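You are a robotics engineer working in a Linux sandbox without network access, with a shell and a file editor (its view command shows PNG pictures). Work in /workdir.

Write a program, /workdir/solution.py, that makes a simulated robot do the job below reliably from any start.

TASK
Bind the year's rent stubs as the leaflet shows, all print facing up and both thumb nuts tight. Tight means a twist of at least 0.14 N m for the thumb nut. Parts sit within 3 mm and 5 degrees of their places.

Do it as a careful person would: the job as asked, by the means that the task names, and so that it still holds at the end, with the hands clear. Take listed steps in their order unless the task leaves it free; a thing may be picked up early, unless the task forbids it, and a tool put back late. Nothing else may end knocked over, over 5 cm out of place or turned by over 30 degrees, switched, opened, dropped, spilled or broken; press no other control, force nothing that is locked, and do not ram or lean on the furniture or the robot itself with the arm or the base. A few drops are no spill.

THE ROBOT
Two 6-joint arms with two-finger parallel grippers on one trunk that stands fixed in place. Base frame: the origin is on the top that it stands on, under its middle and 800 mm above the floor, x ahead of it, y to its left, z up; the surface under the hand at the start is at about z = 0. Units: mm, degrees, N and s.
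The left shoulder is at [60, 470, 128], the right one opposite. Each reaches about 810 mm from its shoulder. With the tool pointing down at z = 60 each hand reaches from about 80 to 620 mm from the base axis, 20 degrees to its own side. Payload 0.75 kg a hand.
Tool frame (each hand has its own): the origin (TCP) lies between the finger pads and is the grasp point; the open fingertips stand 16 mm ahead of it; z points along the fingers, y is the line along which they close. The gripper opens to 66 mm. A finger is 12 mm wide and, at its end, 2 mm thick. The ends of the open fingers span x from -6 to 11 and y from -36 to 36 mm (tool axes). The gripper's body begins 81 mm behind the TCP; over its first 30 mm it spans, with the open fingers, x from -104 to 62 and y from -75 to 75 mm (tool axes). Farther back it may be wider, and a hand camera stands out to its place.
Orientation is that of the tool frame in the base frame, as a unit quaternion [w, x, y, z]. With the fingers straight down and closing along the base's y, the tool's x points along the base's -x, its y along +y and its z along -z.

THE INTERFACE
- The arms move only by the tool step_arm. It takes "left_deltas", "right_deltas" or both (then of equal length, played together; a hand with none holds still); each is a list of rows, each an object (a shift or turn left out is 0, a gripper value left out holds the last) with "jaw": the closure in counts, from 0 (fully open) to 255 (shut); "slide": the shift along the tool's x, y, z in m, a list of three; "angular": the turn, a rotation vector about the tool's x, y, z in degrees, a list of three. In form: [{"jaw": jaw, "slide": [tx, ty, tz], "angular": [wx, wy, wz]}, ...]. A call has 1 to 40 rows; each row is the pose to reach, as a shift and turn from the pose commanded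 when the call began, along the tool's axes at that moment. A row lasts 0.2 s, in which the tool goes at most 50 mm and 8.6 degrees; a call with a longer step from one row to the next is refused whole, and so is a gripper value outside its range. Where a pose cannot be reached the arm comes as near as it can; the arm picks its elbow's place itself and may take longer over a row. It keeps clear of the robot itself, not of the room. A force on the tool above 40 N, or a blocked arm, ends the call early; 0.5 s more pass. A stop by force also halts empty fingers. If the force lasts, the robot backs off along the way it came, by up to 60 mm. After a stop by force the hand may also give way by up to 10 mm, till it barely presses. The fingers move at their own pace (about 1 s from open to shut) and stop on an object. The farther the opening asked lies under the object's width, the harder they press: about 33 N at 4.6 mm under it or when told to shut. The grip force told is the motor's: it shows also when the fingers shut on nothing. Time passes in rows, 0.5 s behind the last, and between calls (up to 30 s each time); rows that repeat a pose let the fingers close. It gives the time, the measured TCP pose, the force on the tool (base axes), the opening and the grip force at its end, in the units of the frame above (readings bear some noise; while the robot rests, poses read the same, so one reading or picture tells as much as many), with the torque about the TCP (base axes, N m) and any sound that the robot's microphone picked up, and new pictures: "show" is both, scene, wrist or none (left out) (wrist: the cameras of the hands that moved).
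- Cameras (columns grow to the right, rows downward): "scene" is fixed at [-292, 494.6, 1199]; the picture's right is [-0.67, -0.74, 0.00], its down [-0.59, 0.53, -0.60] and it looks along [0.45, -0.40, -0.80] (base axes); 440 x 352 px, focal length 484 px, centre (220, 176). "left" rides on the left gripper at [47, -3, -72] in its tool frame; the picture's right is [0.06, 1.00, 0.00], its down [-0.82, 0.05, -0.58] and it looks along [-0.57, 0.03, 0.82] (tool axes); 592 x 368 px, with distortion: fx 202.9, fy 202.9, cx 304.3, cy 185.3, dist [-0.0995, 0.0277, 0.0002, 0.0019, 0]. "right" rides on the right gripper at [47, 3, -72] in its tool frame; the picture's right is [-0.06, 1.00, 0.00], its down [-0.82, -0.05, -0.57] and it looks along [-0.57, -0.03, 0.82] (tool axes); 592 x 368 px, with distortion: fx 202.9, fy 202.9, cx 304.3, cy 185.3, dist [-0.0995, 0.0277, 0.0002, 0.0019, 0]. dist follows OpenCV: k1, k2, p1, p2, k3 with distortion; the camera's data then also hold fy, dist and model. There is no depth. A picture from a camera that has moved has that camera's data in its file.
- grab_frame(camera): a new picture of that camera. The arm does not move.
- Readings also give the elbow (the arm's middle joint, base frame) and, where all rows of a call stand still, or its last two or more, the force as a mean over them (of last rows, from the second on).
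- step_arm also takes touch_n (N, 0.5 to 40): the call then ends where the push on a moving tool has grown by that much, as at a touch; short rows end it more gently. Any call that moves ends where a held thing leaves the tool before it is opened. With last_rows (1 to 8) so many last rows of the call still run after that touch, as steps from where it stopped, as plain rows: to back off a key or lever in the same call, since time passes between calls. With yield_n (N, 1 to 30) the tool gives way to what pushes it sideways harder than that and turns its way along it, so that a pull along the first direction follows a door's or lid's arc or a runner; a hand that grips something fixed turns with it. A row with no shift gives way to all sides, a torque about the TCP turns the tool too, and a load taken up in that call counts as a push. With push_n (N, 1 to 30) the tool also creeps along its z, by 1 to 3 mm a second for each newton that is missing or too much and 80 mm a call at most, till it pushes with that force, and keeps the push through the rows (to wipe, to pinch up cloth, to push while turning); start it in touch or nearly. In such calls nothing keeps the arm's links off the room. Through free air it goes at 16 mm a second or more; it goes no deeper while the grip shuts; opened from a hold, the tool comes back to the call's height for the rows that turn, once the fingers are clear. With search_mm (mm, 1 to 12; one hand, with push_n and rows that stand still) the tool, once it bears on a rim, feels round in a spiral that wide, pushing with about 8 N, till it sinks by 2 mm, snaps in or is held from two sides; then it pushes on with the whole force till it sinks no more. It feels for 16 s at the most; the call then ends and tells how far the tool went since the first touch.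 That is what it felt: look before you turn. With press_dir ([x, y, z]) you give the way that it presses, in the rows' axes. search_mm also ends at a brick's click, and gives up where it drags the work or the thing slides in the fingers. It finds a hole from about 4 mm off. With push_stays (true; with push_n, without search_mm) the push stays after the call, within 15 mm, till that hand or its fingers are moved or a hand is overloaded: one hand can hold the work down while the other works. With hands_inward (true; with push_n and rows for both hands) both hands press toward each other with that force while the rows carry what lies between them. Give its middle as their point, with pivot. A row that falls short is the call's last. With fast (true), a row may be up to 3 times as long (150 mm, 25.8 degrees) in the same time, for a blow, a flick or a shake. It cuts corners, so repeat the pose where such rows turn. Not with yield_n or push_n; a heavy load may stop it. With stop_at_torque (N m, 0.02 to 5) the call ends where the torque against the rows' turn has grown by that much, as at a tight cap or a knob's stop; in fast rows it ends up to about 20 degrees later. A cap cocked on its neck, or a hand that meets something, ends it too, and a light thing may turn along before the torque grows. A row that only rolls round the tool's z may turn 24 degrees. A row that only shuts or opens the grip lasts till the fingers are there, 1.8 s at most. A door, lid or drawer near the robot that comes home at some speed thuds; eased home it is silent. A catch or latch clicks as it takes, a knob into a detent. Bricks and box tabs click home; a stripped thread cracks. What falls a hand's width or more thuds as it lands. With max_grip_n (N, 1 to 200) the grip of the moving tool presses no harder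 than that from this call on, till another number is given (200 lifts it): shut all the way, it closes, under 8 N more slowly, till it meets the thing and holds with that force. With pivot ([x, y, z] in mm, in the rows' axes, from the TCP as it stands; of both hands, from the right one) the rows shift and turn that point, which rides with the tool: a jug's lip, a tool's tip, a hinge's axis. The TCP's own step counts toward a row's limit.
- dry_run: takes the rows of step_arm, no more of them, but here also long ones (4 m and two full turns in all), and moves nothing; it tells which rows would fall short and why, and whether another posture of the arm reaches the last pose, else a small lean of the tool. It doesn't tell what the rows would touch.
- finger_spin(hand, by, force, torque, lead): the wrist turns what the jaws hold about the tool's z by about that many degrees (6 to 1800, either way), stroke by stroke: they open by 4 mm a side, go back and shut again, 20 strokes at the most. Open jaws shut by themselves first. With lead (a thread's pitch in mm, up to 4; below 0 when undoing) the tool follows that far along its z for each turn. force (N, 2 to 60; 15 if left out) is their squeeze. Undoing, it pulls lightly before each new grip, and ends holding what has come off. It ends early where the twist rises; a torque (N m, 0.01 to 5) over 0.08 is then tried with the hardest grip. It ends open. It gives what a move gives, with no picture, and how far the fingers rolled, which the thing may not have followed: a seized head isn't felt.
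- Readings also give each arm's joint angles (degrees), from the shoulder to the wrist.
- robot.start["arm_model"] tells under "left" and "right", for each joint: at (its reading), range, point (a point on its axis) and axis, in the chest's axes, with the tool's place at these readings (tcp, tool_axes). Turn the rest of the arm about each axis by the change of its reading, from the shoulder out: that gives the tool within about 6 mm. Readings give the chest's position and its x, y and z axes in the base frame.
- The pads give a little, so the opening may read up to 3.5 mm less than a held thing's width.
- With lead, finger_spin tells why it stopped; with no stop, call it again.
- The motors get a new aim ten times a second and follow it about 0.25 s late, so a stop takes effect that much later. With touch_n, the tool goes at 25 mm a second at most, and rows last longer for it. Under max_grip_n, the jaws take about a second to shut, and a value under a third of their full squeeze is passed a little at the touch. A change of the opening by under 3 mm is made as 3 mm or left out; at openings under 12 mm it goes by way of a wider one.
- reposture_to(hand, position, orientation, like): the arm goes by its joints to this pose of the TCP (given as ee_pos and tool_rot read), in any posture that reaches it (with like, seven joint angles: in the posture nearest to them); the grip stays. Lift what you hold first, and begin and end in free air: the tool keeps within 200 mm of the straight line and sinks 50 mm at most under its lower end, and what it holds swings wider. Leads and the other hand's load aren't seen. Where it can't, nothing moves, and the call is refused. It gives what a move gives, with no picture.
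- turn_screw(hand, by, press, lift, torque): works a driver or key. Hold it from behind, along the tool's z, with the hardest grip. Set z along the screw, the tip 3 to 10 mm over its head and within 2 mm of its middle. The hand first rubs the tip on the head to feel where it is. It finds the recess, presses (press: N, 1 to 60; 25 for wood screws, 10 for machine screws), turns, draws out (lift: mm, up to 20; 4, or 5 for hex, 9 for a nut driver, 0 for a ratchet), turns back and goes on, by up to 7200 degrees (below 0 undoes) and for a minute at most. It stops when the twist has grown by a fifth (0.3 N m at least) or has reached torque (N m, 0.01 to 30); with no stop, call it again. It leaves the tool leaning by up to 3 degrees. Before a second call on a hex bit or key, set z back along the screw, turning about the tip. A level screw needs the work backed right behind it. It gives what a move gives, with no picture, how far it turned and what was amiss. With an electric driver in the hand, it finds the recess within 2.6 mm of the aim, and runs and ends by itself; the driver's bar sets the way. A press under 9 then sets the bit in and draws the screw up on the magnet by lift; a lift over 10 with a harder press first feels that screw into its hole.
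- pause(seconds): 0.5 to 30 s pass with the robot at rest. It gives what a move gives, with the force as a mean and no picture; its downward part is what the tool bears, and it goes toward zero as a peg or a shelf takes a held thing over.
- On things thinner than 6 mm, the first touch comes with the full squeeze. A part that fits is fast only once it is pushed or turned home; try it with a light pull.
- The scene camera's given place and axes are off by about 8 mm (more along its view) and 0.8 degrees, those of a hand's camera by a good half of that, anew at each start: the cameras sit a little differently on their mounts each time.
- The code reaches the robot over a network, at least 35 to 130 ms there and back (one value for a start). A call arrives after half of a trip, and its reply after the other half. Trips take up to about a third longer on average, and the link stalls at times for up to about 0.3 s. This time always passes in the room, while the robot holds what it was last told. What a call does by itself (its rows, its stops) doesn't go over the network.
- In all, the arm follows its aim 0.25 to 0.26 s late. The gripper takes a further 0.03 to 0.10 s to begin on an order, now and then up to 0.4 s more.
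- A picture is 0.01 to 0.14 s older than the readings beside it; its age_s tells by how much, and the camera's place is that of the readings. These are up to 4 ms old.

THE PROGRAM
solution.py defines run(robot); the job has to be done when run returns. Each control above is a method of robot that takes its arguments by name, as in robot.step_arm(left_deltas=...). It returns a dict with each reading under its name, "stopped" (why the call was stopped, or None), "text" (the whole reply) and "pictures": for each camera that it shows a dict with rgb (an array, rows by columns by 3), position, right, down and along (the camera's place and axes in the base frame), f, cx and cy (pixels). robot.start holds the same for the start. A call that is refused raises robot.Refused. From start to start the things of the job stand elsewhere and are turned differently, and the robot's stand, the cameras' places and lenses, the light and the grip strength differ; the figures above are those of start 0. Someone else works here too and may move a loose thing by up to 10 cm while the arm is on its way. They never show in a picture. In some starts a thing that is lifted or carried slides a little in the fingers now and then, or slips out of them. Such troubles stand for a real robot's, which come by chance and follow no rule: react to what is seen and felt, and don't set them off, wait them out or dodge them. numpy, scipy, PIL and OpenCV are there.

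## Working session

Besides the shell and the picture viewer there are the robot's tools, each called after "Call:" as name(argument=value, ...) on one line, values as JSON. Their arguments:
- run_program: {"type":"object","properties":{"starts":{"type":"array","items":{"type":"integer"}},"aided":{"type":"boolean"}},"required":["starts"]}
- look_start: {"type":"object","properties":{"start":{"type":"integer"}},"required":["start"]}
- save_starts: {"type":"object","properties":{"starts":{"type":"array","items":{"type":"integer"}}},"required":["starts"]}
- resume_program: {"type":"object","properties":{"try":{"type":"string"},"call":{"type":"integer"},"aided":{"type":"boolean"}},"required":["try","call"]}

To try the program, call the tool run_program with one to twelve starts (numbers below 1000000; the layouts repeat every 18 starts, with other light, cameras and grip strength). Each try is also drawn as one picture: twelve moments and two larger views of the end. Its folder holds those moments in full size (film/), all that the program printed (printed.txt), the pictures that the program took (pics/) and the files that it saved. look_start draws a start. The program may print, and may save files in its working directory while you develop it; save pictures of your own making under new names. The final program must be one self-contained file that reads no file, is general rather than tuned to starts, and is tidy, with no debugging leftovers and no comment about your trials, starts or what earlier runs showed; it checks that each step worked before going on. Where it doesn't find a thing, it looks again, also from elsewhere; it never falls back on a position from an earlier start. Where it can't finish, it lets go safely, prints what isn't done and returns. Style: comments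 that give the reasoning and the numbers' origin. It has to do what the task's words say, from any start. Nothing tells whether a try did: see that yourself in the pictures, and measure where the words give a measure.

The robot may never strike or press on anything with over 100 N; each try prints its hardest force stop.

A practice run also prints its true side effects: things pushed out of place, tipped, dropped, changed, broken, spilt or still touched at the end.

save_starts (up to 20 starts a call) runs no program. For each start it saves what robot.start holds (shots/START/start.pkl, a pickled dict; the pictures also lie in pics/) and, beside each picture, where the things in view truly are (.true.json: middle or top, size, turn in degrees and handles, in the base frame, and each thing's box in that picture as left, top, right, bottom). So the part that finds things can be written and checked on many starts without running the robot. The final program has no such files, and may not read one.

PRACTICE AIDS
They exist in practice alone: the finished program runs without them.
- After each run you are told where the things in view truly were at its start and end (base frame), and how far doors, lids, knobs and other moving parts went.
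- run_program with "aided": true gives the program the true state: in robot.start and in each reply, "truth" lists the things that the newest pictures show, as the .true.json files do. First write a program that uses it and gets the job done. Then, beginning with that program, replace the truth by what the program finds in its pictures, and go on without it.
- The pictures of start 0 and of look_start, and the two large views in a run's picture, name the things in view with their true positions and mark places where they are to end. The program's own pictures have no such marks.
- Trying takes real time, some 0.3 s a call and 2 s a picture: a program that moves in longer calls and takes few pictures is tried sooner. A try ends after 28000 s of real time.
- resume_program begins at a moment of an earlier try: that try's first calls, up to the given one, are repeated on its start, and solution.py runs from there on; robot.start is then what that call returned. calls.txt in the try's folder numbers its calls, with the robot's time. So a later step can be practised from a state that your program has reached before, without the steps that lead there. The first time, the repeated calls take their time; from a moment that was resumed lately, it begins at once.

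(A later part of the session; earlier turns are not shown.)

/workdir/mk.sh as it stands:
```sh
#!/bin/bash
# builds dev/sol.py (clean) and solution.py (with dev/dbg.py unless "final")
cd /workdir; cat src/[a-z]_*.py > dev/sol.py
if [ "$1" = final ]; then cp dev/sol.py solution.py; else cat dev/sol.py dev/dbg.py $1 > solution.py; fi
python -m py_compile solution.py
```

View /workdir/runs/055_start85/film.png

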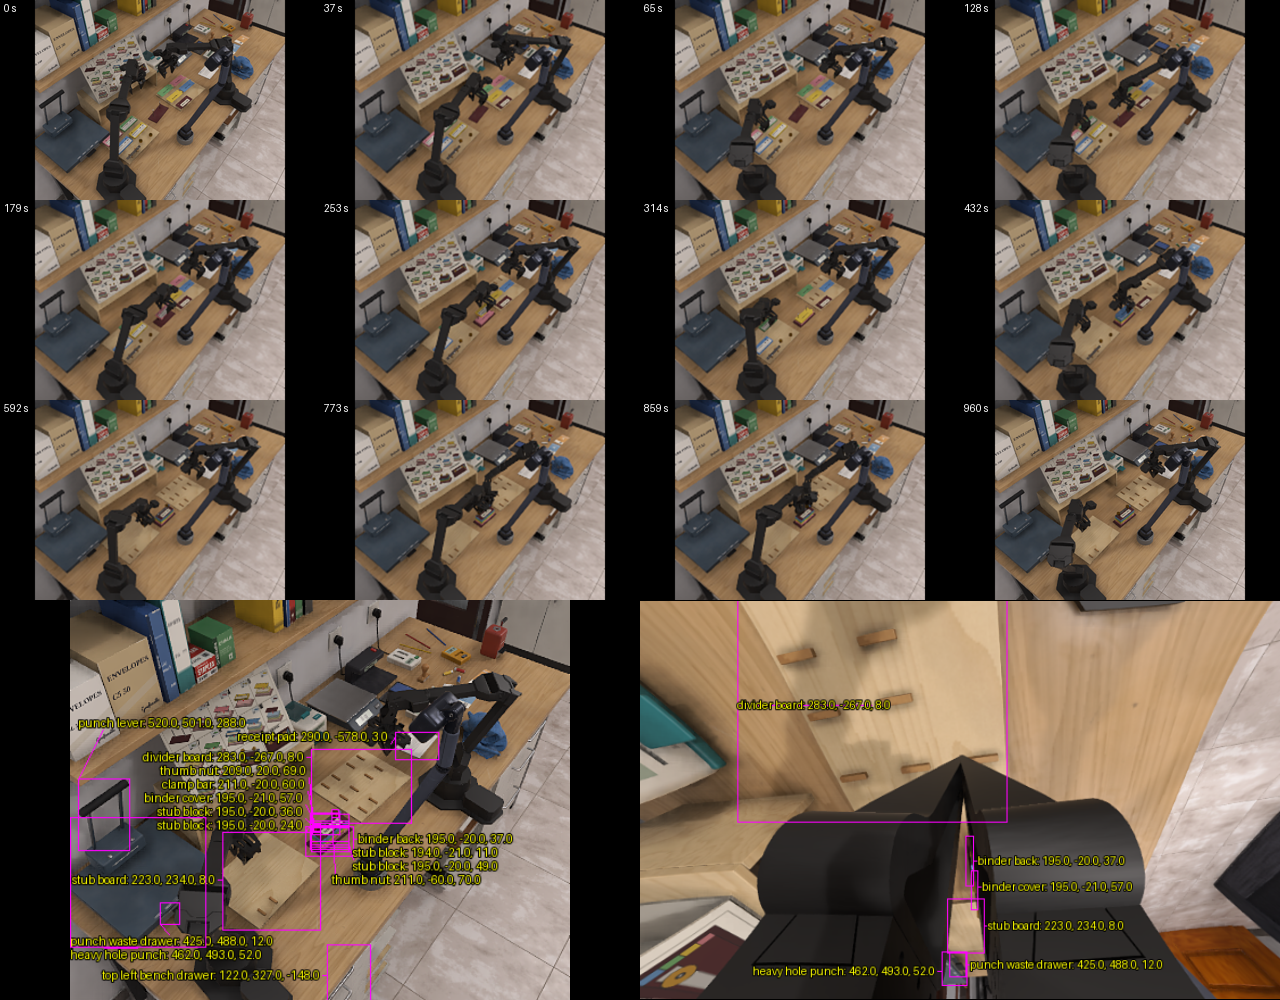

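Call:
run_program(starts=[87,88,89,90,91,92,93,94])

```text
start 87: the simulator could not run this start; take another

start 88: the simulator could not run this start; take another

start 89: the simulator could not run this start; take another

start 90: the simulator could not run this start; take another

start 91: the simulator could not run this start; take another

start 92: the simulator could not run this start; take another

start 93: the simulator could not run this start; take another

start 94: the simulator could not run this start; take another
```

```bash
cd /workdir; df -h /workdir /tmp; du -sh runs; free -m; ls -d runs/05[6-9]* 2>/dev/null; ls -la runs/056_start87 2>/dev/null
```

```text
Filesystem      Size  Used Avail Use% Mounted on
/dev/vda        252G   14G   68G  17% /
/dev/vda        252G   14G   68G  17% /
12G	runs
               total        used        free      shared  buff/cache   available
Mem:            3984         413        3405          13         461        3571
Swap:              0           0           0
runs/056_start87
runs/056_start88
runs/056_start89
runs/056_start90
runs/056_start91
runs/056_start92
runs/056_start93
runs/056_start94
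total 140
drwxr-xr-x   4 agent agent  4096 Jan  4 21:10 .
drwxr-xr-x 173 agent agent  4096 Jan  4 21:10 ..
drwxr-xr-x   2 agent agent 24576 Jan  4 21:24 .link
drwxr-xr-x   2 agent agent 12288 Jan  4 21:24 pics
-rw-r--r--   1 agent agent     0 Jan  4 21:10 printed.txt
-rw-r--r--   1 agent agent 91318 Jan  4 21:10 solution.py
```

Call:
run_program(starts=[95,96])

```text
start 95: the program ran to its end; ended at 496 s after 312 calls; force stops 0; side effects: none; picture: runs/057_start95/film.png
truly, at the start (base frame, mm): binder back middle [281.0, 8.0, 37.0], turned 154.0 degrees; stub block middle [380.0, 332.0, 14.0], turned -88.0 degrees; divider middle [416.0, -287.0, 16.0], turned -82.0 degrees; stub block middle [301.0, 193.0, 14.0], turned -88.0 degrees; divider middle [315.0, -164.0, 16.0], turned -82.0 degrees; stub block middle [384.0, 196.0, 14.0], turned -88.0 degrees; divider middle [397.0, -152.0, 16.0], turned -82.0 degrees; stub block middle [293.0, 374.0, 14.0], turned -68.0 degrees; divider middle [334.0, -299.0, 16.0], turned -82.0 degrees; binder cover middle [232.0, -171.0, 17.0], turned -82.0 degrees; clamp bar middle [214.0, 326.0, 17.0], turned -88.0 degrees; thumb nut middle [217.0, 226.0, 15.0], turned -88.0 degrees; thumb nut middle [224.0, 184.0, 15.0], turned 56.0 degrees; stub board middle [299.0, 259.0, 8.0], turned -88.0 degrees; divider board middle [324.0, -229.0, 8.0], turned -82.0 degrees; binder leaflet middle [626.0, 46.0, 268.0], turned -92.0 degrees
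truly, at the end (base frame, mm): binder back middle [202.0, 8.0, 37.0], turned -86.0 degrees; stub block middle [202.0, 8.0, 12.0], turned -86.0 degrees; divider middle [202.0, 4.0, 18.0], turned -87.0 degrees; stub block middle [301.0, 193.0, 14.0], turned -88.0 degrees; divider middle [315.0, -164.0, 16.0], turned -82.0 degrees; stub block middle [384.0, 186.0, 14.0], turned -87.0 degrees; divider middle [397.0, -152.0, 16.0], turned -82.0 degrees; stub block middle [293.0, 374.0, 14.0], turned -68.0 degrees; divider middle [334.0, -299.0, 16.0], turned -82.0 degrees; binder cover middle [232.0, -171.0, 17.0], turned -82.0 degrees; clamp bar middle [213.0, 326.0, 17.0], turned -88.0 degrees; thumb nut middle [216.0, 226.0, 15.0], turned -88.0 degrees; thumb nut middle [224.0, 184.0, 15.0], turned 56.0 degrees; stub board middle [298.0, 259.0, 8.0], turned -88.0 degrees; divider board middle [324.0, -229.0, 8.0], turned -82.0 degrees; receipt pad middle [272.0, -555.0, 3.0], turned -85.0 degrees
truly, parts that move: postage label printer print button slides from 0 (shut) to 2 (open) mm: -0 at the start, -0 to -0 on the way, -0 at the end; punch waste drawer slides from 0 (shut) to 120 (open) mm: 0 at the start, 0 to 0 on the way, 0 at the end
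Stopped: the pink divider couldn't be picked up. Not done: pink divider, yellow stub block, yellow divider, green stub block, green divider, blue stub block, blue divider, cover, clamp bar, right thumb nut, left thumb nut, tightening the thumb nuts.

start 96: the program ran to its end; ended at 1034 s after 656 calls; force stops 0; side effects: none; picture: runs/057_start96/film.png
truly, at the start (base frame, mm): binder back middle [276.0, 47.0, 37.0], turned -30.0 degrees; stub block middle [397.0, 349.0, 14.0], turned -92.0 degrees; divider middle [346.0, -292.0, 16.0], turned -94.0 degrees; stub block middle [308.0, 216.0, 14.0], turned -92.0 degrees; divider middle [273.0, -151.0, 16.0], turned -94.0 degrees; stub block middle [391.0, 213.0, 14.0], turned -92.0 degrees; divider middle [356.0, -157.0, 16.0], turned -94.0 degrees; stub block middle [314.0, 352.0, 14.0], turned -92.0 degrees; divider middle [263.0, -286.0, 16.0], turned -94.0 degrees; binder cover middle [191.0, -140.0, 17.0], turned -94.0 degrees; clamp bar middle [231.0, 356.0, 17.0], turned -92.0 degrees; thumb nut middle [249.0, 274.0, 15.0], turned -12.0 degrees; thumb nut middle [254.0, 204.0, 15.0], turned 43.0 degrees; stub board middle [311.0, 282.0, 8.0], turned -92.0 degrees; divider board middle [268.0, -216.0, 8.0], turned -94.0 degrees; binder leaflet middle [623.0, 36.0, 268.0], turned -91.0 degrees
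truly, at the end (base frame, mm): binder back middle [196.0, 40.0, 37.0], turned -98.0 degrees; stub block middle [196.0, 40.0, 11.0], turned -98.0 degrees; divider middle [195.0, 35.0, 18.0], turned -98.0 degrees; stub block middle [195.0, 39.0, 24.0], turned -98.0 degrees; stub block middle [195.0, 39.0, 36.0], turned -99.0 degrees; stub block middle [197.0, 40.0, 49.0], turned -98.0 degrees; binder cover middle [197.0, 41.0, 57.0], turned -98.0 degrees; clamp bar middle [211.0, 38.0, 60.0], turned -98.0 degrees; thumb nut middle [205.0, -2.0, 70.0], turned -159.0 degrees; thumb nut middle [217.0, 77.0, 69.0], turned -116.0 degrees; stub board middle [311.0, 282.0, 8.0], turned -92.0 degrees; divider board middle [268.0, -216.0, 8.0], turned -94.0 degrees; receipt pad middle [227.0, -528.0, 3.0], turned -89.0 degrees; top left bench drawer middle [228.0, 393.0, -148.0], slid to 0.0 (shut 0.0, open 450.0); postage label printer print button middle [552.0, -339.0, 97.0], slid to -0.0 (shut 0.0, open 2.0); calculator four key middle [242.0, -665.0, 20.0], slid to -0.0 (shut 0.0, open 2.0)
truly, parts that move: postage label printer print button slides from 0 (shut) to 2 (open) mm: -0 at the start, -0 to -0 on the way, -0 at the end; punch waste drawer slides from 0 (shut) to 120 (open) mm: 0 at the start, 0 to 0 on the way, 0 at the end; top left bench drawer slides from 0 (shut) to 450 (open) mm: 0 at the start, 0 to 0 on the way, 0 at the end; label roll lid turns from 0 (shut) to 100 (open) degrees: -0 at the start, -0 to -0 on the way, -0 at the end; calculator four key slides from 0 (shut) to 2 (open) mm: -0 at the start, -0 to -0 on the way, -0 at the end
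The stubs are bound and both thumb nuts are tight.
```

```bash
cd /workdir; ls runs/057_start95/pics | grep png | tr '\n' ' ' | cut -c1-1500; cat runs/057_start95/pics/$(ls runs/057_start95/pics | grep json | sed -n 40p); python - <<'E'
import cv2,glob,numpy as np
fs=sorted(glob.glob('runs/057_start95/pics/*.png'))
fs=[f for f in fs if '/000_' not in f][31:40]
ims=[]
for f in fs:
    im=cv2.imread(f)[0:300,100:500].copy(); cv2.putText(im,f.split('/')[-1],(3,295),0,.5,(0,255,0)); ims.append(im)
cv2.imwrite('/tmp/m.png',np.vstack([np.hstack(ims[i:i+3]) for i in (0,3,6)]))
E
```

```text
000_left.png 000_right.png 000_scene.png 009_left.png 012_left.png 014_left.png 017_left.png 019_left.png 022_left.png 024_left.png 027_left.png 029_left.png 032_left.png 035_right.png 038_right.png 040_right.png 043_right.png 045_right.png 048_right.png 050_right.png 053_right.png 055_right.png 058_right.png 062_left.png 071_left.png 075_left.png 077_left.png 081_right.png 083_right.png 087_left.png 096_left.png 107_left.png 113_left.png 116_left.png 119_left.png 121_left.png 133_left.png 136_right.png 138_right.png 141_right.png 143_right.png 145_right.png 148_right.png 150_right.png 156_right.png 159_right.png 163_right.png 165_right.png 174_right.png 176_right.png 179_right.png 181_right.png 183_right.png 185_right.png 187_right.png 190_right.png 192_right.png 194_right.png 196_right.png 198_right.png 200_right.png 204_left.png 206_left.png 208_left.png 219_left.png 230_left.png 241_left.png 253_left.png 263_left.png 265_left.png 275_left.png 287_left.png 299_left.png 309_left.png 319_left.png 321_left.png 323_left.png 326_left.png 328_left.png 338_left.png 340_left.png 342_left.png 344_left.png 348_left.png 
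{"position": [202.6, -37.7, 288.5], "right": [0.0538, 0.9984, -0.0171], "down": [0.8162, -0.034, 0.5769], "along": [0.5754, -0.045, -0.8167], "f": 202.9, "cx": 304.3, "cy": 185.3, "fy": 202.9, "dist": [-0.0995, 0.0277, 0.0002, 0.0019, 0], "model": "radial", "age_s": 0.131}
```

View /tmp/m.png

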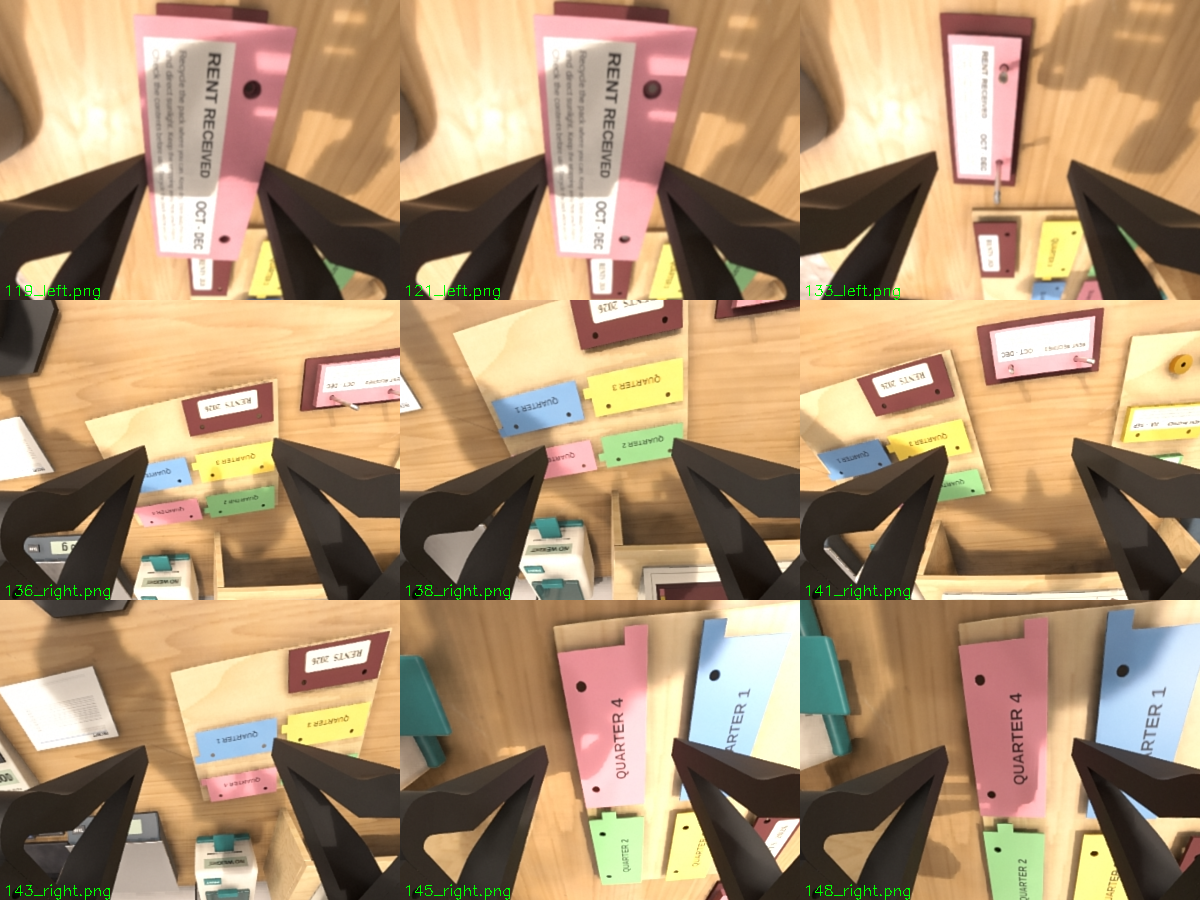

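```bash
cd /workdir && cp solution.py /tmp/final_055.py; python - <<'E'
import cv2,glob,numpy as np
ims=[]
for n in ('174_right','176_right','208_left'):
    im=cv2.resize(cv2.imread(f'runs/057_start95/pics/{n}.png')[0:220,200:400],None,fx=2,fy=2,interpolation=cv2.INTER_CUBIC); cv2.putText(im,n,(3,435),0,.5,(0,255,0)); ims.append(im)
cv2.imwrite('/tmp/m.png',np.hstack(ims))
E
./mk.sh
```

```text
(no output)
```

View /tmp/m.png

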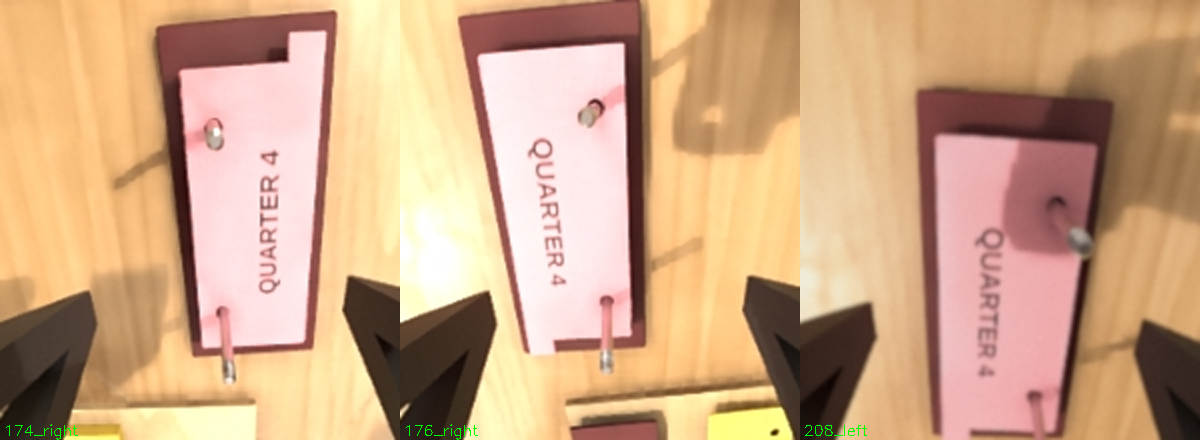

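Call:
run_program(starts=[95,87,88,89])

```text
start 95: the program ran to its end; ended at 519 s after 335 calls; force stops 0; side effects: none; picture: runs/058_start95/film.png
truly, at the start (base frame, mm): binder back middle [281.0, 8.0, 37.0], turned 154.0 degrees; stub block middle [380.0, 332.0, 14.0], turned -88.0 degrees; divider middle [416.0, -287.0, 16.0], turned -82.0 degrees; stub block middle [301.0, 193.0, 14.0], turned -88.0 degrees; divider middle [315.0, -164.0, 16.0], turned -82.0 degrees; stub block middle [384.0, 196.0, 14.0], turned -88.0 degrees; divider middle [397.0, -152.0, 16.0], turned -82.0 degrees; stub block middle [293.0, 374.0, 14.0], turned -68.0 degrees; divider middle [334.0, -299.0, 16.0], turned -82.0 degrees; binder cover middle [232.0, -171.0, 17.0], turned -82.0 degrees; clamp bar middle [214.0, 326.0, 17.0], turned -88.0 degrees; thumb nut middle [217.0, 226.0, 15.0], turned -88.0 degrees; thumb nut middle [224.0, 184.0, 15.0], turned 56.0 degrees; stub board middle [299.0, 259.0, 8.0], turned -88.0 degrees; divider board middle [324.0, -229.0, 8.0], turned -82.0 degrees; binder leaflet middle [626.0, 46.0, 268.0], turned -92.0 degrees
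truly, at the end (base frame, mm): binder back middle [202.0, 7.0, 37.0], turned -86.0 degrees; stub block middle [202.0, 7.0, 12.0], turned -86.0 degrees; divider middle [203.0, 1.0, 18.0], turned -86.0 degrees; stub block middle [300.0, 193.0, 14.0], turned -88.0 degrees; divider middle [315.0, -164.0, 16.0], turned -82.0 degrees; stub block middle [384.0, 187.0, 14.0], turned -87.0 degrees; divider middle [397.0, -152.0, 16.0], turned -82.0 degrees; stub block middle [292.0, 374.0, 14.0], turned -68.0 degrees; divider middle [334.0, -299.0, 16.0], turned -82.0 degrees; binder cover middle [232.0, -171.0, 17.0], turned -82.0 degrees; clamp bar middle [213.0, 326.0, 17.0], turned -88.0 degrees; thumb nut middle [216.0, 226.0, 15.0], turned -88.0 degrees; thumb nut middle [224.0, 183.0, 15.0], turned 57.0 degrees; stub board middle [298.0, 259.0, 8.0], turned -88.0 degrees; divider board middle [324.0, -229.0, 8.0], turned -82.0 degrees; receipt pad middle [272.0, -555.0, 3.0], turned -85.0 degrees
truly, parts that move: postage label printer print button slides from 0 (shut) to 2 (open) mm: -0 at the start, -0 to -0 on the way, -0 at the end; punch waste drawer slides from 0 (shut) to 120 (open) mm: 0 at the start, 0 to 0 on the way, 0 at the end
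Stopped: the pink divider couldn't be picked up. Not done: pink divider, yellow stub block, yellow divider, green stub block, green divider, blue stub block, blue divider, cover, clamp bar, right thumb nut, left thumb nut, tightening the thumb nuts.
cpu 55

start 87: the program ran to its end; ended at 958 s after 595 calls; force stops 0; side effects: none; picture: runs/058_start87/film.png
truly, at the start (base frame, mm): binder back middle [263.0, -6.0, 37.0], turned -79.0 degrees; stub block middle [316.0, 325.0, 14.0], turned -80.0 degrees; divider middle [404.0, -312.0, 16.0], turned -84.0 degrees; stub block middle [257.0, 177.0, 14.0], turned -80.0 degrees; divider middle [308.0, -185.0, 16.0], turned -84.0 degrees; stub block middle [339.0, 191.0, 14.0], turned -80.0 degrees; divider middle [391.0, -177.0, 16.0], turned -84.0 degrees; stub block middle [234.0, 311.0, 14.0], turned -80.0 degrees; divider middle [322.0, -321.0, 16.0], turned -84.0 degrees; binder cover middle [225.0, -189.0, 17.0], turned -84.0 degrees; clamp bar middle [152.0, 297.0, 17.0], turned -80.0 degrees; thumb nut middle [178.0, 144.0, 15.0], turned -80.0 degrees; binder leaflet middle [581.0, 52.0, 268.0], turned -85.0 degrees; divider board middle [315.0, -251.0, 8.0], turned -84.0 degrees; stub board middle [246.0, 242.0, 8.0], turned -80.0 degrees; leaflet riser middle [562.0, 50.0, 68.0], turned -85.0 degrees
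truly, at the end (base frame, mm): binder back middle [193.0, -10.0, 37.0], turned -87.0 degrees; stub block middle [193.0, -10.0, 11.0], turned -87.0 degrees; stub block middle [194.0, -10.0, 24.0], turned -87.0 degrees; stub block middle [193.0, -9.0, 36.0], turned -87.0 degrees; stub block middle [194.0, -9.0, 49.0], turned -87.0 degrees; divider middle [194.0, -14.0, 55.0], turned -87.0 degrees; binder cover middle [192.0, -9.0, 57.0], turned -87.0 degrees; clamp bar middle [209.0, -9.0, 60.0], turned -87.0 degrees; thumb nut middle [210.0, -49.0, 70.0], turned 157.0 degrees; thumb nut middle [206.0, 31.0, 69.0], turned 125.0 degrees; stub board middle [246.0, 242.0, 8.0], turned -80.0 degrees; divider board middle [313.0, -251.0, 8.0], turned -85.0 degrees; top left bench drawer middle [142.0, 333.0, -148.0], slid to 0.0 (shut 0.0, open 450.0); receipt pad middle [331.0, -568.0, 3.0], turned -77.0 degrees; punch waste drawer middle [442.0, 500.0, 12.0], slid to 0.0 (shut 0.0, open 120.0); heavy hole punch middle [478.0, 506.0, 52.0], turned -80.0 degrees
truly, parts that move: punch lever turns from 0 (shut) to 60 (open) degrees: -0 at the start, -0 to -0 on the way, -0 at the end; postage label printer print button slides from 0 (shut) to 2 (open) mm: -0 at the start, -0 to -0 on the way, -0 at the end; punch waste drawer slides from 0 (shut) to 120 (open) mm: 0 at the start, 0 to 0 on the way, 0 at the end; top left bench drawer slides from 0 (shut) to 450 (open) mm: 0 at the start, 0 to 0 on the way, 0 at the end
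The stubs are bound and both thumb nuts are tight.
cpu 38

start 88: the program ran to its end; ended at 909 s after 578 calls; force stops 0; side effects: none; picture: runs/058_start88/film.png
truly, at the start (base frame, mm): binder back middle [328.0, 12.0, 37.0], turned -89.0 degrees; stub block middle [378.0, 320.0, 14.0], turned -86.0 degrees; divider middle [424.0, -304.0, 16.0], turned -84.0 degrees; stub block middle [305.0, 178.0, 14.0], turned -86.0 degrees; divider middle [327.0, -177.0, 16.0], turned -84.0 degrees; stub block middle [388.0, 184.0, 14.0], turned -86.0 degrees; divider middle [410.0, -169.0, 16.0], turned -84.0 degrees; stub block middle [295.0, 314.0, 14.0], turned -86.0 degrees; divider middle [341.0, -313.0, 16.0], turned -84.0 degrees; binder cover middle [244.0, -181.0, 17.0], turned -84.0 degrees; clamp bar middle [212.0, 308.0, 17.0], turned -86.0 degrees; thumb nut middle [219.0, 208.0, 15.0], turned -86.0 degrees; thumb nut middle [223.0, 153.0, 15.0], turned -86.0 degrees; divider board middle [334.0, -242.0, 8.0], turned -84.0 degrees; stub board middle [300.0, 244.0, 8.0], turned -86.0 degrees; binder leaflet middle [626.0, 22.0, 268.0], turned -82.0 degrees
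truly, at the end (base frame, mm): binder back middle [205.0, -3.0, 37.0], turned -92.0 degrees; stub block middle [205.0, -3.0, 11.0], turned -92.0 degrees; stub block middle [205.0, -2.0, 24.0], turned -91.0 degrees; stub block middle [205.0, -3.0, 36.0], turned -92.0 degrees; divider middle [205.0, -7.0, 42.0], turned -92.0 degrees; stub block middle [204.0, -3.0, 49.0], turned -92.0 degrees; binder cover middle [204.0, -3.0, 57.0], turned -92.0 degrees; clamp bar middle [221.0, -2.0, 60.0], turned -92.0 degrees; thumb nut middle [221.0, 37.0, 69.0], turned 82.0 degrees; thumb nut middle [219.0, -43.0, 70.0], turned 134.0 degrees; stub board middle [300.0, 244.0, 8.0], turned -86.0 degrees; divider board middle [334.0, -242.0, 8.0], turned -84.0 degrees; receipt pad middle [307.0, -570.0, 3.0], turned -83.0 degrees; punch waste drawer middle [519.0, 483.0, 12.0], slid to 0.0 (shut 0.0, open 120.0); postage label printer print button middle [610.0, -346.0, 97.0], slid to -0.0 (shut 0.0, open 2.0); heavy hole punch middle [556.0, 485.0, 52.0], turned -86.0 degrees
truly, parts that move: postage label printer print button slides from 0 (shut) to 2 (open) mm: -0 at the start, -0 to -0 on the way, -0 at the end; punch waste drawer slides from 0 (shut) to 120 (open) mm: 0 at the start, 0 to 0 on the way, 0 at the end
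The stubs are bound and both thumb nuts are tight.
cpu 34

start 89: the program ran to its end; ended at 959 s after 597 calls; force stops 0; side effects: none; picture: runs/058_start89/film.png
truly, at the start (base frame, mm): binder back middle [279.0, 20.0, 37.0], turned -160.0 degrees; stub block middle [362.0, 331.0, 14.0], turned -88.0 degrees; divider middle [399.0, -296.0, 16.0], turned -82.0 degrees; stub block middle [285.0, 191.0, 14.0], turned -88.0 degrees; divider middle [298.0, -173.0, 16.0], turned -82.0 degrees; stub block middle [368.0, 195.0, 14.0], turned -88.0 degrees; divider middle [380.0, -162.0, 16.0], turned -82.0 degrees; stub block middle [280.0, 327.0, 14.0], turned -88.0 degrees; divider middle [317.0, -308.0, 16.0], turned -82.0 degrees; binder cover middle [215.0, -181.0, 17.0], turned -82.0 degrees; clamp bar middle [197.0, 324.0, 17.0], turned -88.0 degrees; thumb nut middle [226.0, 226.0, 15.0], turned 172.0 degrees; thumb nut middle [225.0, 163.0, 15.0], turned -99.0 degrees; divider board middle [307.0, -238.0, 8.0], turned -82.0 degrees; stub board middle [283.0, 257.0, 8.0], turned -88.0 degrees; binder leaflet middle [583.0, 18.0, 268.0], turned -87.0 degrees
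truly, at the end (base frame, mm): binder back middle [195.0, 3.0, 37.0], turned -89.0 degrees; stub block middle [195.0, 3.0, 11.0], turned -89.0 degrees; stub block middle [195.0, 3.0, 24.0], turned -89.0 degrees; stub block middle [195.0, 4.0, 36.0], turned -89.0 degrees; stub block middle [195.0, 4.0, 49.0], turned -89.0 degrees; divider middle [196.0, 0.0, 55.0], turned -89.0 degrees; binder cover middle [196.0, 4.0, 57.0], turned -89.0 degrees; clamp bar middle [210.0, 4.0, 61.0], turned -89.0 degrees; thumb nut middle [210.0, 44.0, 69.0], turned 16.0 degrees; thumb nut middle [210.0, -36.0, 70.0], turned 150.0 degrees; stub board middle [278.0, 258.0, 8.0], turned -87.0 degrees; divider board middle [307.0, -238.0, 8.0], turned -82.0 degrees; postage label printer print button middle [574.0, -342.0, 97.0], slid to -0.0 (shut 0.0, open 2.0); punch waste drawer middle [509.0, 489.0, 12.0], slid to 0.0 (shut 0.0, open 120.0); postage label printer middle [605.0, -312.0, 48.0], turned -88.0 degrees; heavy hole punch middle [546.0, 491.0, 52.0], turned -88.0 degrees
truly, parts that move: postage label printer print button slides from 0 (shut) to 2 (open) mm: -0 at the start, -0 to -0 on the way, -0 at the end; punch waste drawer slides from 0 (shut) to 120 (open) mm: 0 at the start, 0 to 0 on the way, 0 at the end
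The stubs are bound and both thumb nuts are tight.
cpu 37
```

```bash
cd /workdir && wc -l src/*.py && cat src/d_vision.py
```

```text
   93 src/a_head.py
  158 src/b_things.py
  246 src/c_arm.py
  317 src/d_vision.py
  925 src/e_job.py
 1739 total

# ------------------------------------------------------------------- seeing

def classify(rgb, light, balance):
    """The colour name of each pixel. Ratios of the channels don't change in shadow.

    Typical (log R/G, log B/G): wood (0.19, -0.27), paper and steel (0.02, -0.04), pink (0.42, 0.07),
    maroon (0.55, 0.04), yellow (0.09, -0.7), brass (0.28, -1.15), green (-0.31, -0.33), blue
    (-0.25, 0.22). The limits lie between them. Maroon is also less than half as bright as pink.
    """
    red, green, blue = np.moveaxis(np.log(rgb + np.float32(2)), -1, 0)
    a, b = red - green, blue - green
    # In bright light a colour's strongest channel burns out; the other two still tell it from paper.
    red_burnt, _, blue_burnt = np.moveaxis(rgb > 243 * np.minimum(balance, 1), -1, 0)
    colours = np.full(a.shape, WOOD, np.int8)
    colours[(a - b < 0.21) & (abs(a) < 0.15) & (b < 0.15) & ~(red_burnt & (b < -0.13))] = GREY
    reddish = (a + 0.9 * b > 0.25) & (a > 0.2) | red_burnt & ((b > 0.02) | (a > 0.07) & ((b > 0) | blue_burnt))
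    colours[reddish] = PINK
    colours[reddish & (green - np.log(light) < 3 * (a - 0.49) - 0.55)] = MAROON
    yellowish = (b + 1.3 * a < -0.25) & (b < -0.35) & (a > -0.1)
    colours[yellowish] = YELLOW
    colours[yellowish & (a - 0.2 * b > 0.37)] = BRASS
    colours[(a < -0.12) & (b < -0.12)] = GREEN
    colours[(a < -0.1) & ((b > 0.1) | blue_burnt)] = BLUE
    return colours


NEAR, WIDE = (7, 4, 2), (14, 7, 4, 2)       # pixels within which a fit seeks edges, round by round


def square(cell, half):
    return np.meshgrid(*[cell * np.arange(-half, half + 1)] * 2)


class View:
    """A hand camera's picture with the place that it was taken from."""

    def __init__(self, arm, shot):
        self.arm, self.q, self.width = arm, arm.q, arm.width
        self.focal = np.array([shot["f"], shot["fy"]])
        self.centre = np.array([shot["cx"], shot["cy"]])
        self.distortion = shot["dist"]
        # The upper third of the picture is free of the fingers and mostly shows wood. In a camera's
        # first picture, from high above the desk, that tells its colour cast.
        wood = shot["rgb"][:len(shot["rgb"]) // 3:4, ::4].reshape(-1, 3) + 2.0
        if arm.balance is None:
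            arm.balance = np.exp((0.19, 0, -0.27)) / np.median((wood / wood[:, 1:2])[wood[:, 0] < 252], axis=0)
        self.rgb = np.ascontiguousarray((shot["rgb"] * arm.balance).round().clip(0, 255), np.uint8)
        self.light = np.percentile(wood[:, 1], 60)
        self.place()

    def place(self):
        self.tool = self.arm.true_chain(self.q)[0]
        self.camera = self.tool @ self.arm.mount
        # Each finger is a wedge; these five planes enclose its outline in the pictures.
        wedge = np.array([(0, -1, 0, 0), (0, 1, 0.7, -14), (1, -0.05, 0.2, -13), (-1, 0, 0.15, -7),
                          (0, 0, 1, -FINGERTIP - 2)])
        self.solids = [wedge * (1, s, 1, 1) @ inv(self.tool @ pose((0, s * self.width / 2, 0))) for s in (1, -1)]

    def pixels(self, points):
        ray = carry(inv(self.camera), points)
        depth = np.maximum(ray[..., 2], 1)
        x, y = np.clip(ray[..., 0] / depth, -3, 3), np.clip(ray[..., 1] / depth, -3, 3)
        k1, k2, p1, p2, _ = self.distortion
        r2 = x * x + y * y
        gain = 1 + k1 * r2 + k2 * r2 * r2 + 2 * p1 * y + 2 * p2 * x
        return np.stack([x * gain + p2 * r2, y * gain + p1 * r2], -1) * self.focal + self.centre

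    def sees(self, points):
        """Which points lie in the picture with none of the known solids in the way."""
        pixels, eye = self.pixels(points), self.camera[:3, 3]
        seen = ((pixels > 3) & (pixels < np.array(self.rgb.shape[1::-1]) - 4)).all(-1)
        for solid in self.solids:
            slope = (points - eye) @ solid[:, :3].T + 1e-9
            cut = -(solid[:, :3] @ eye + solid[:, 3]) / slope
            seen &= np.where(slope < 0, cut, 0).max(-1).clip(0) >= np.where(slope > 0, cut, 1).min(-1).clip(None, 1)
        return seen

    def sample(self, pixels):
        grid = pixels.reshape(len(pixels), -1, 2).astype(np.float32)
        values = cv2.remap(self.rgb, grid, None, cv2.INTER_LINEAR, borderMode=cv2.BORDER_REPLICATE)
        return values.reshape(pixels.shape[:-1] + (3,)).astype(np.float32)

    def colours(self, rgb):
        return classify(rgb, self.light, self.arm.balance)

    def search(self, thing, around, reach, yaws):
        """The level pose, at the height of around, whose look matches best, and the match (up to 1)."""
        cell = 2.0
        half = int((norm(thing.size[:2]) / 2 + 18) / cell)
        x, y = square(cell, half + int(reach / cell))
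        ground = np.stack([x, y, 0 * x], -1) + around
        colours = self.colours(cv2.GaussianBlur(self.sample(self.pixels(ground)), (3, 3), 0.6))
        seen = self.sees(ground)
        names = sorted({WOOD, thing.colour} | ({GREY} if thing.labels else set()))
        if thing.colour == BRASS:
            colours[colours == YELLOW] = BRASS
        if thing.labels or thing.side:      # any other colour may be the ground that it lies on
            colours[~np.isin(colours, names)] = WOOD
        signs = np.stack([np.where(colours == name, 1, -1) * seen for name in names], -1).astype(np.float32)
        x, y = square(cell, half)
        best = (None, -1)
        for yaw in yaws:
            cos, sin = np.cos(np.radians(yaw)), np.sin(np.radians(yaw))
            look = thing.colours_at(cos * x + sin * y, cos * y - sin * x)
            shares = np.stack([(look == name) / (look == name).sum() for name in names], -1)
            # Each colour counts for where it belongs and against where another does.
            weights = (len(names) * shares - shares.sum(-1, keepdims=True)) / (2 * len(names) * (len(names) - 1))
            _, match, _, at = cv2.minMaxLoc(cv2.matchTemplate(signs, weights.astype(np.float32), cv2.TM_CCORR))
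            if match > best[1]:
                best = (level(*ground[at[1] + half, at[0] + half], yaw), match)
        return best

    def trace(self, thing, frame, reach):
        """Seeks the thing's edges within reach pixels of where frame puts them.

        Gives the points of the thing that should show, where each was found (NaN if not) and the
        edge's normal in the picture.
        """
        points, normals = thing.edges(carry(inv(frame), self.camera[:3, 3]))
        seen = self.sees(carry(frame, points))
        points, normals = points[seen], normals[seen]
        if not len(points):
            return points, points[:, :2], points[:, :2]
        at = self.pixels(carry(frame, points))
        along = unit(self.pixels(carry(frame, points + np.cross((0, 0, 0.1), normals))) - at)
        across = along[:, ::-1] * (-1, 1)
        steps = np.arange(-reach - 4, reach + 4.1, 0.5)
        profile = self.sample(at[:, None, None] + steps[:, None, None] * across[:, None, None]
                              + np.arange(-1.5, 2)[:, None] * along[:, None, None]).mean(2)
        inside = np.isin(self.colours(profile), thing.hues)
        windows = np.lib.stride_tricks.sliding_window_view(inside, 17, axis=1)
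        score = windows[..., 3:8].mean(-1) - windows[..., 9:14].mean(-1) - 0.1 * abs(steps[8:-8]) / reach
        first = score.argmax(1)
        # The blur mixes the two colours in proportion to light, not to pixel values. The outer
        # colour's own direction is left out, so that a shadow on it doesn't shift the edge.
        light = (profile[np.arange(len(at))[:, None], first[:, None] + np.arange(17)] / 255) ** 2.2
        inner, outer = light[:, 1:4].mean(1), unit(light[:, -4:-1].mean(1))
        key = inner - outer * (inner * outer).sum(1, keepdims=True)
        share = (light[:, 3:-3] * key[:, None]).sum(2) / ((inner * key).sum(1, keepdims=True) + 1e-9)
        offset = steps[first + 8] + (share.clip(-0.2, 1.2).sum(1) - 5.5) / 2
        offset[score.max(1) < 0.6] = np.nan
        return points, at + offset[:, None] * across, across

    def fit(self, thing, guess, spread, reaches=NEAR):
        """The pose near guess that puts the thing's edges on the picture's, and the share of them found.

        spread is how far guess may be off: mm along, and degrees about, the thing's own axes.
        """
        change, spread, share = np.zeros(6), np.array(spread, float), 0
        for reach in reaches:
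            points, found, across = self.trace(thing, guess @ pose(change[:3], change[3:]), reach)
            good = np.isfinite(found[:, 0])
            if good.sum() < 10:
                return guess, 0

            def misses(c):
                at = self.pixels(carry(guess @ pose(c[:3], c[3:]), points[good]))
                return ((at - found[good]) * across[good]).sum(1)
            for _ in range(4):
                miss = misses(change)
                slopes = np.transpose([(misses(change + d) - miss) / 0.01 for d in 0.01 * np.eye(6)])
                weighted = slopes.T / (1 + (miss / (0.3 * reach)) ** 2)
                change = change - np.linalg.solve(weighted @ slopes + np.diag(spread ** -2),
                                                  weighted @ miss + change / spread ** 2)
            share = (abs(misses(change)) < 1).sum() / len(points)
        return guess @ pose(change[:3], change[3:]), share

    def tip(self, around, reach):
        """Where a post's tip shows in the level plane through around, and how clearly (up to 1)."""
        cell, half, eye = 0.25, 44, self.camera[:3, 3]
        x, y = square(cell, half + int(reach / cell))
        plane = np.stack([x, y, 0 * x], -1) + around
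        red, green, blue = np.moveaxis(np.log(self.sample(self.pixels(plane)) + 2), -1, 0)
        grey = (1 - np.hypot(red - green, blue - green) / 0.4).clip(0, 0.85) * self.sees(plane)
        # Seen from the eye, the thread's cross-sections cover a row of discs in that plane.
        depths = np.arange(12)[:, None, None]
        shrink = depths / (eye[2] - around[2] + depths)
        x, y = square(cell, half)
        away = (np.hypot(x - shrink * (eye - around)[0], y - shrink * (eye - around)[1])
                - (1 - shrink) * np.minimum(1.5 + depths, 2.5))
        rim = away.min(0) * np.exp(-away.min(0) ** 2 / 2) * (away.argmin(0) < len(depths) - 1)
        weights = rim.clip(None, 0) / rim.clip(None, 0).sum() - rim.clip(0) / rim.clip(0).sum()
        _, contrast, _, at = cv2.minMaxLoc(cv2.matchTemplate(grey, weights.astype(np.float32), cv2.TM_CCORR))
        found = plane[at[1] + half, at[0] + half]
        # Where a finger cuts the post off, it would seem to end there.
        return found, contrast * self.sees(found + np.array([(3, 0, 0), (-3, 0, 0), (0, 3, 0), (0, -3, 0)])).all()

    def posts(self, frame, reach):
        """The binder's pose by its two tips; None unless both show clearly."""
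        tips, contrasts = zip(*[self.tip(tip, reach) for tip in carry(frame, TIPS)])
        # The farther tip is seen at a slant that blurs where it ends, so it only gives the direction.
        near, line = norm(tips - self.camera[:3, 3], axis=1).argmin(), tips[1] - tips[0]
        found = level(*tips[near], np.degrees(np.arctan2(line[1], line[0]))) @ pose(-TIPS[near])
        return found if min(contrasts) > 0.12 and -12 < norm(line) - 2 * POST_X < 5 else None

    def patch(self, frame, rect):
        """x, y and colour of the points of a rectangle in that frame, as far as they show."""
        x, y = np.mgrid[rect[0]:rect[1]:1.5, rect[2]:rect[3]:1.5]
        points = carry(frame, np.stack([x, y, 0 * x], -1))
        seen = self.sees(points)
        return x[seen], y[seen], self.colours(self.sample(self.pixels(points)))[seen]

    def likeness(self, thing, frame):
        """How much of the thing's colour, or of its labels if that is less, shows where frame puts it."""
        x, y, colours = self.patch(frame, np.add(thing.outline, (3, -3, 3, -3)))
        coloured, shows = thing.colours_at(x, y) == thing.colour, np.isin(colours, thing.hues)
        return min([hits.mean() for hits in (shows[coloured], ~shows[~coloured]) if len(hits) > 30], default=0)

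    def share(self, hues, frame, x, y, length, width):
        """How much of a place in that frame has these colours."""
        _, _, colours = self.patch(frame, (x - length / 2, x + length / 2, y - width / 2, y + width / 2))
        return np.isin(colours, hues).sum() / max(len(colours), 1)

    def clutter(self, frame, *place):
        """How much of it isn't bare wood."""
        return self.share(range(GREY, BLUE + 1), frame, *place)

    def tab_shows(self, card, frame):
        return self.share(card.colour, frame, np.mean(card.tab[:2]), np.mean(card.tab[2:]), 5, 8)

    def lettered(self, frame):
        """Whether a card's lettering shows. Its strokes cover a quarter of this strip or more; the back is blank."""
        x, y = np.mgrid[-28:28:0.5, -13:-1:0.5]
        strip = carry(frame, np.stack([x, y, 0 * x], -1))
        brightness, seen = np.log(self.sample(self.pixels(strip)).mean(-1) + 2), self.sees(strip)
        return (cv2.morphologyEx(brightness, cv2.MORPH_BLACKHAT, np.ones((9, 9)))[seen] > 0.15).sum() > seen.sum() / 12

    def right_way_round(self, card, frame):
        """frame, or frame turned end for end: whichever has lettering and tab in place. Notes which face is up."""
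        frames = frame, frame @ HALF_TURN
        card.face_down = not any(map(self.lettered, frames))
        return max(frames, key=lambda at: self.lettered(at) + self.tab_shows(card, at) / 2)

    def sits(self, part, seat):
        """Whether a part shows near its seat, print up. Beside the posts it would stand out over the stack's edge."""
        for shift in product((0, -2, 2, -4, 4), repeat=2):
            at, edge = seat @ pose((*shift, 0)), -part.size[1] / 2
            overhang = max(self.share((part.colour, *part.mirrors), at, x, edge - 8, 12, 4) for x in (-49, 49))
            if overhang < 0.4 and self.likeness(part, at) > 0.75:
                if not part.tab or self.lettered(at) and self.tab_shows(part, at) > 0.5:
                    return True
        return False

    def lies_flat(self, part, seat):
        """Whether a part has come all the way down the posts: any higher, it would look larger."""
        frame, share = self.fit(replace(part, strict=True), seat, (3, 3, 3, 0.5, 2, 2))
        return share > 0.6 and (carry(frame, part.holes) - carry(seat, part.holes))[:, 2].max() < 3.5

    def nut_rests(self, around):
        """For each of NUT_RESTS, how well outline and bore match a nut near there, and the ray to its head."""
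        eye, cell, half = self.camera[:3, 3], 0.5, 32
        ray = unit(around - eye)
        right = unit(np.cross(self.camera[:3, 1], ray))
        plane = np.array([right, np.cross(ray, right)])     # square to the line of sight
        points = around + np.stack(square(cell, 2 * half), -1) @ plane
        _, green, blue = np.moveaxis(np.log(self.sample(self.pixels(points)) + 2), -1, 0)
        brass = ((green - blue - 0.4) / 0.6).clip(0, 1)     # 0 on wood, 1 on brass
        pits = np.tanh(cv2.morphologyEx(green, cv2.MORPH_BLACKHAT, np.ones((15, 15))) / 0.4)
        matches, rays = [], []
        for tilt, yaw in NUT_RESTS:
            axes = (level(0, 0, 0, yaw) @ pose(turn=(0, -tilt, 0)))[:3, :3]

            def outline(*cylinders):
                """Weights that give the contrast across their outline."""
                shape = np.zeros((2 * half + 1,) * 2, np.float32)
                for radius, *ends in cylinders:
                    rims = np.concatenate([radius * CIRCLE + (0, 0, z) for z in ends]) @ axes.T @ plane.T
                    cv2.fillConvexPoly(shape, cv2.convexHull(np.int32(16 * (rims / cell + half))), 1, shift=4)
                shape -= cv2.GaussianBlur(shape, None, 3)
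                return shape / shape.clip(0).sum()
            # Whether the bore opens in the head or in the collar is all that tells up from down.
            facing = float(-axes[:, 2] @ ray)
            bore = (2.6, NUT_HEAD[1] if facing > 0 else NUT_COLLAR[2])
            weights = np.dstack([outline(NUT_HEAD, NUT_COLLAR), abs(facing) / 2 * outline(bore)])
            _, match, _, at = cv2.minMaxLoc(cv2.matchTemplate(np.dstack([brass, pits]), weights, cv2.TM_CCORR))
            matches.append(match - 0.1 * abs(facing))       # a bore that should show and doesn't counts against it
            rays.append(unit(points[at[1] + half, at[0] + half] - eye))
        return np.array(matches), np.array(rays)


def nut_rest(views, head):
    """A nut's tilt, a level frame in its head with x toward the collar, and the match; head is a first guess."""
    for _ in range(2):      # the first round finds its distance, and so its size in the pictures
        found = [view.nut_rests(head) for view in views]
        matches = np.mean([matches for matches, _ in found], axis=0)
        across = [np.eye(3) - np.outer(*rays[[matches.argmax()] * 2]) for _, rays in found]
        head = np.linalg.solve(sum(across), sum(one @ view.camera[:3, 3] for one, view in zip(across, views)))
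    tilt, yaw = NUT_RESTS[matches.argmax()]
    return tilt, level(*head, yaw), matches.max()


def calibrate(arms, sightings):
    """Finds the arms' faults and the things' places that explain all sightings together.

    A sighting is a view, a thing, points of that thing and the pixels where they showed.
    """
    things = list(dict.fromkeys(thing for _, thing, _, _ in sightings))
    views = list(dict.fromkeys(view for view, _, _, _ in sightings))
    count = len(arms) * len(FAULT_SPREAD)

    def misses(values):
        for arm, faults in zip(arms, values[:count].reshape(len(arms), -1)):
            arm.faults = faults * FAULT_SPREAD
        for thing, (x, y, yaw) in zip(things, values[count:].reshape(-1, 3)):
            thing.pose = level(x, y, thing.top, yaw)
        for view in views:
            view.place()
        errors = np.concatenate([(view.pixels(carry(thing.pose, points)) - pixels).ravel()
                                 for view, thing, points, pixels in sightings]) / 0.5
        # Beyond a pixel an error counts ever less: the thing may have been moved meanwhile.
        return np.r_[errors / (1 + errors ** 2 / 4) ** 0.3, values[:count]]

    start = np.r_[np.concatenate([arm.faults / FAULT_SPREAD for arm in arms]),
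                  np.ravel([(*thing.pose[:2, 3], yaw_of(thing.pose)) for thing in things])]
    return np.median(abs(misses(least_squares(misses, start, x_scale="jac", ftol=1e-3, max_nfev=25).x))) * 0.5
```

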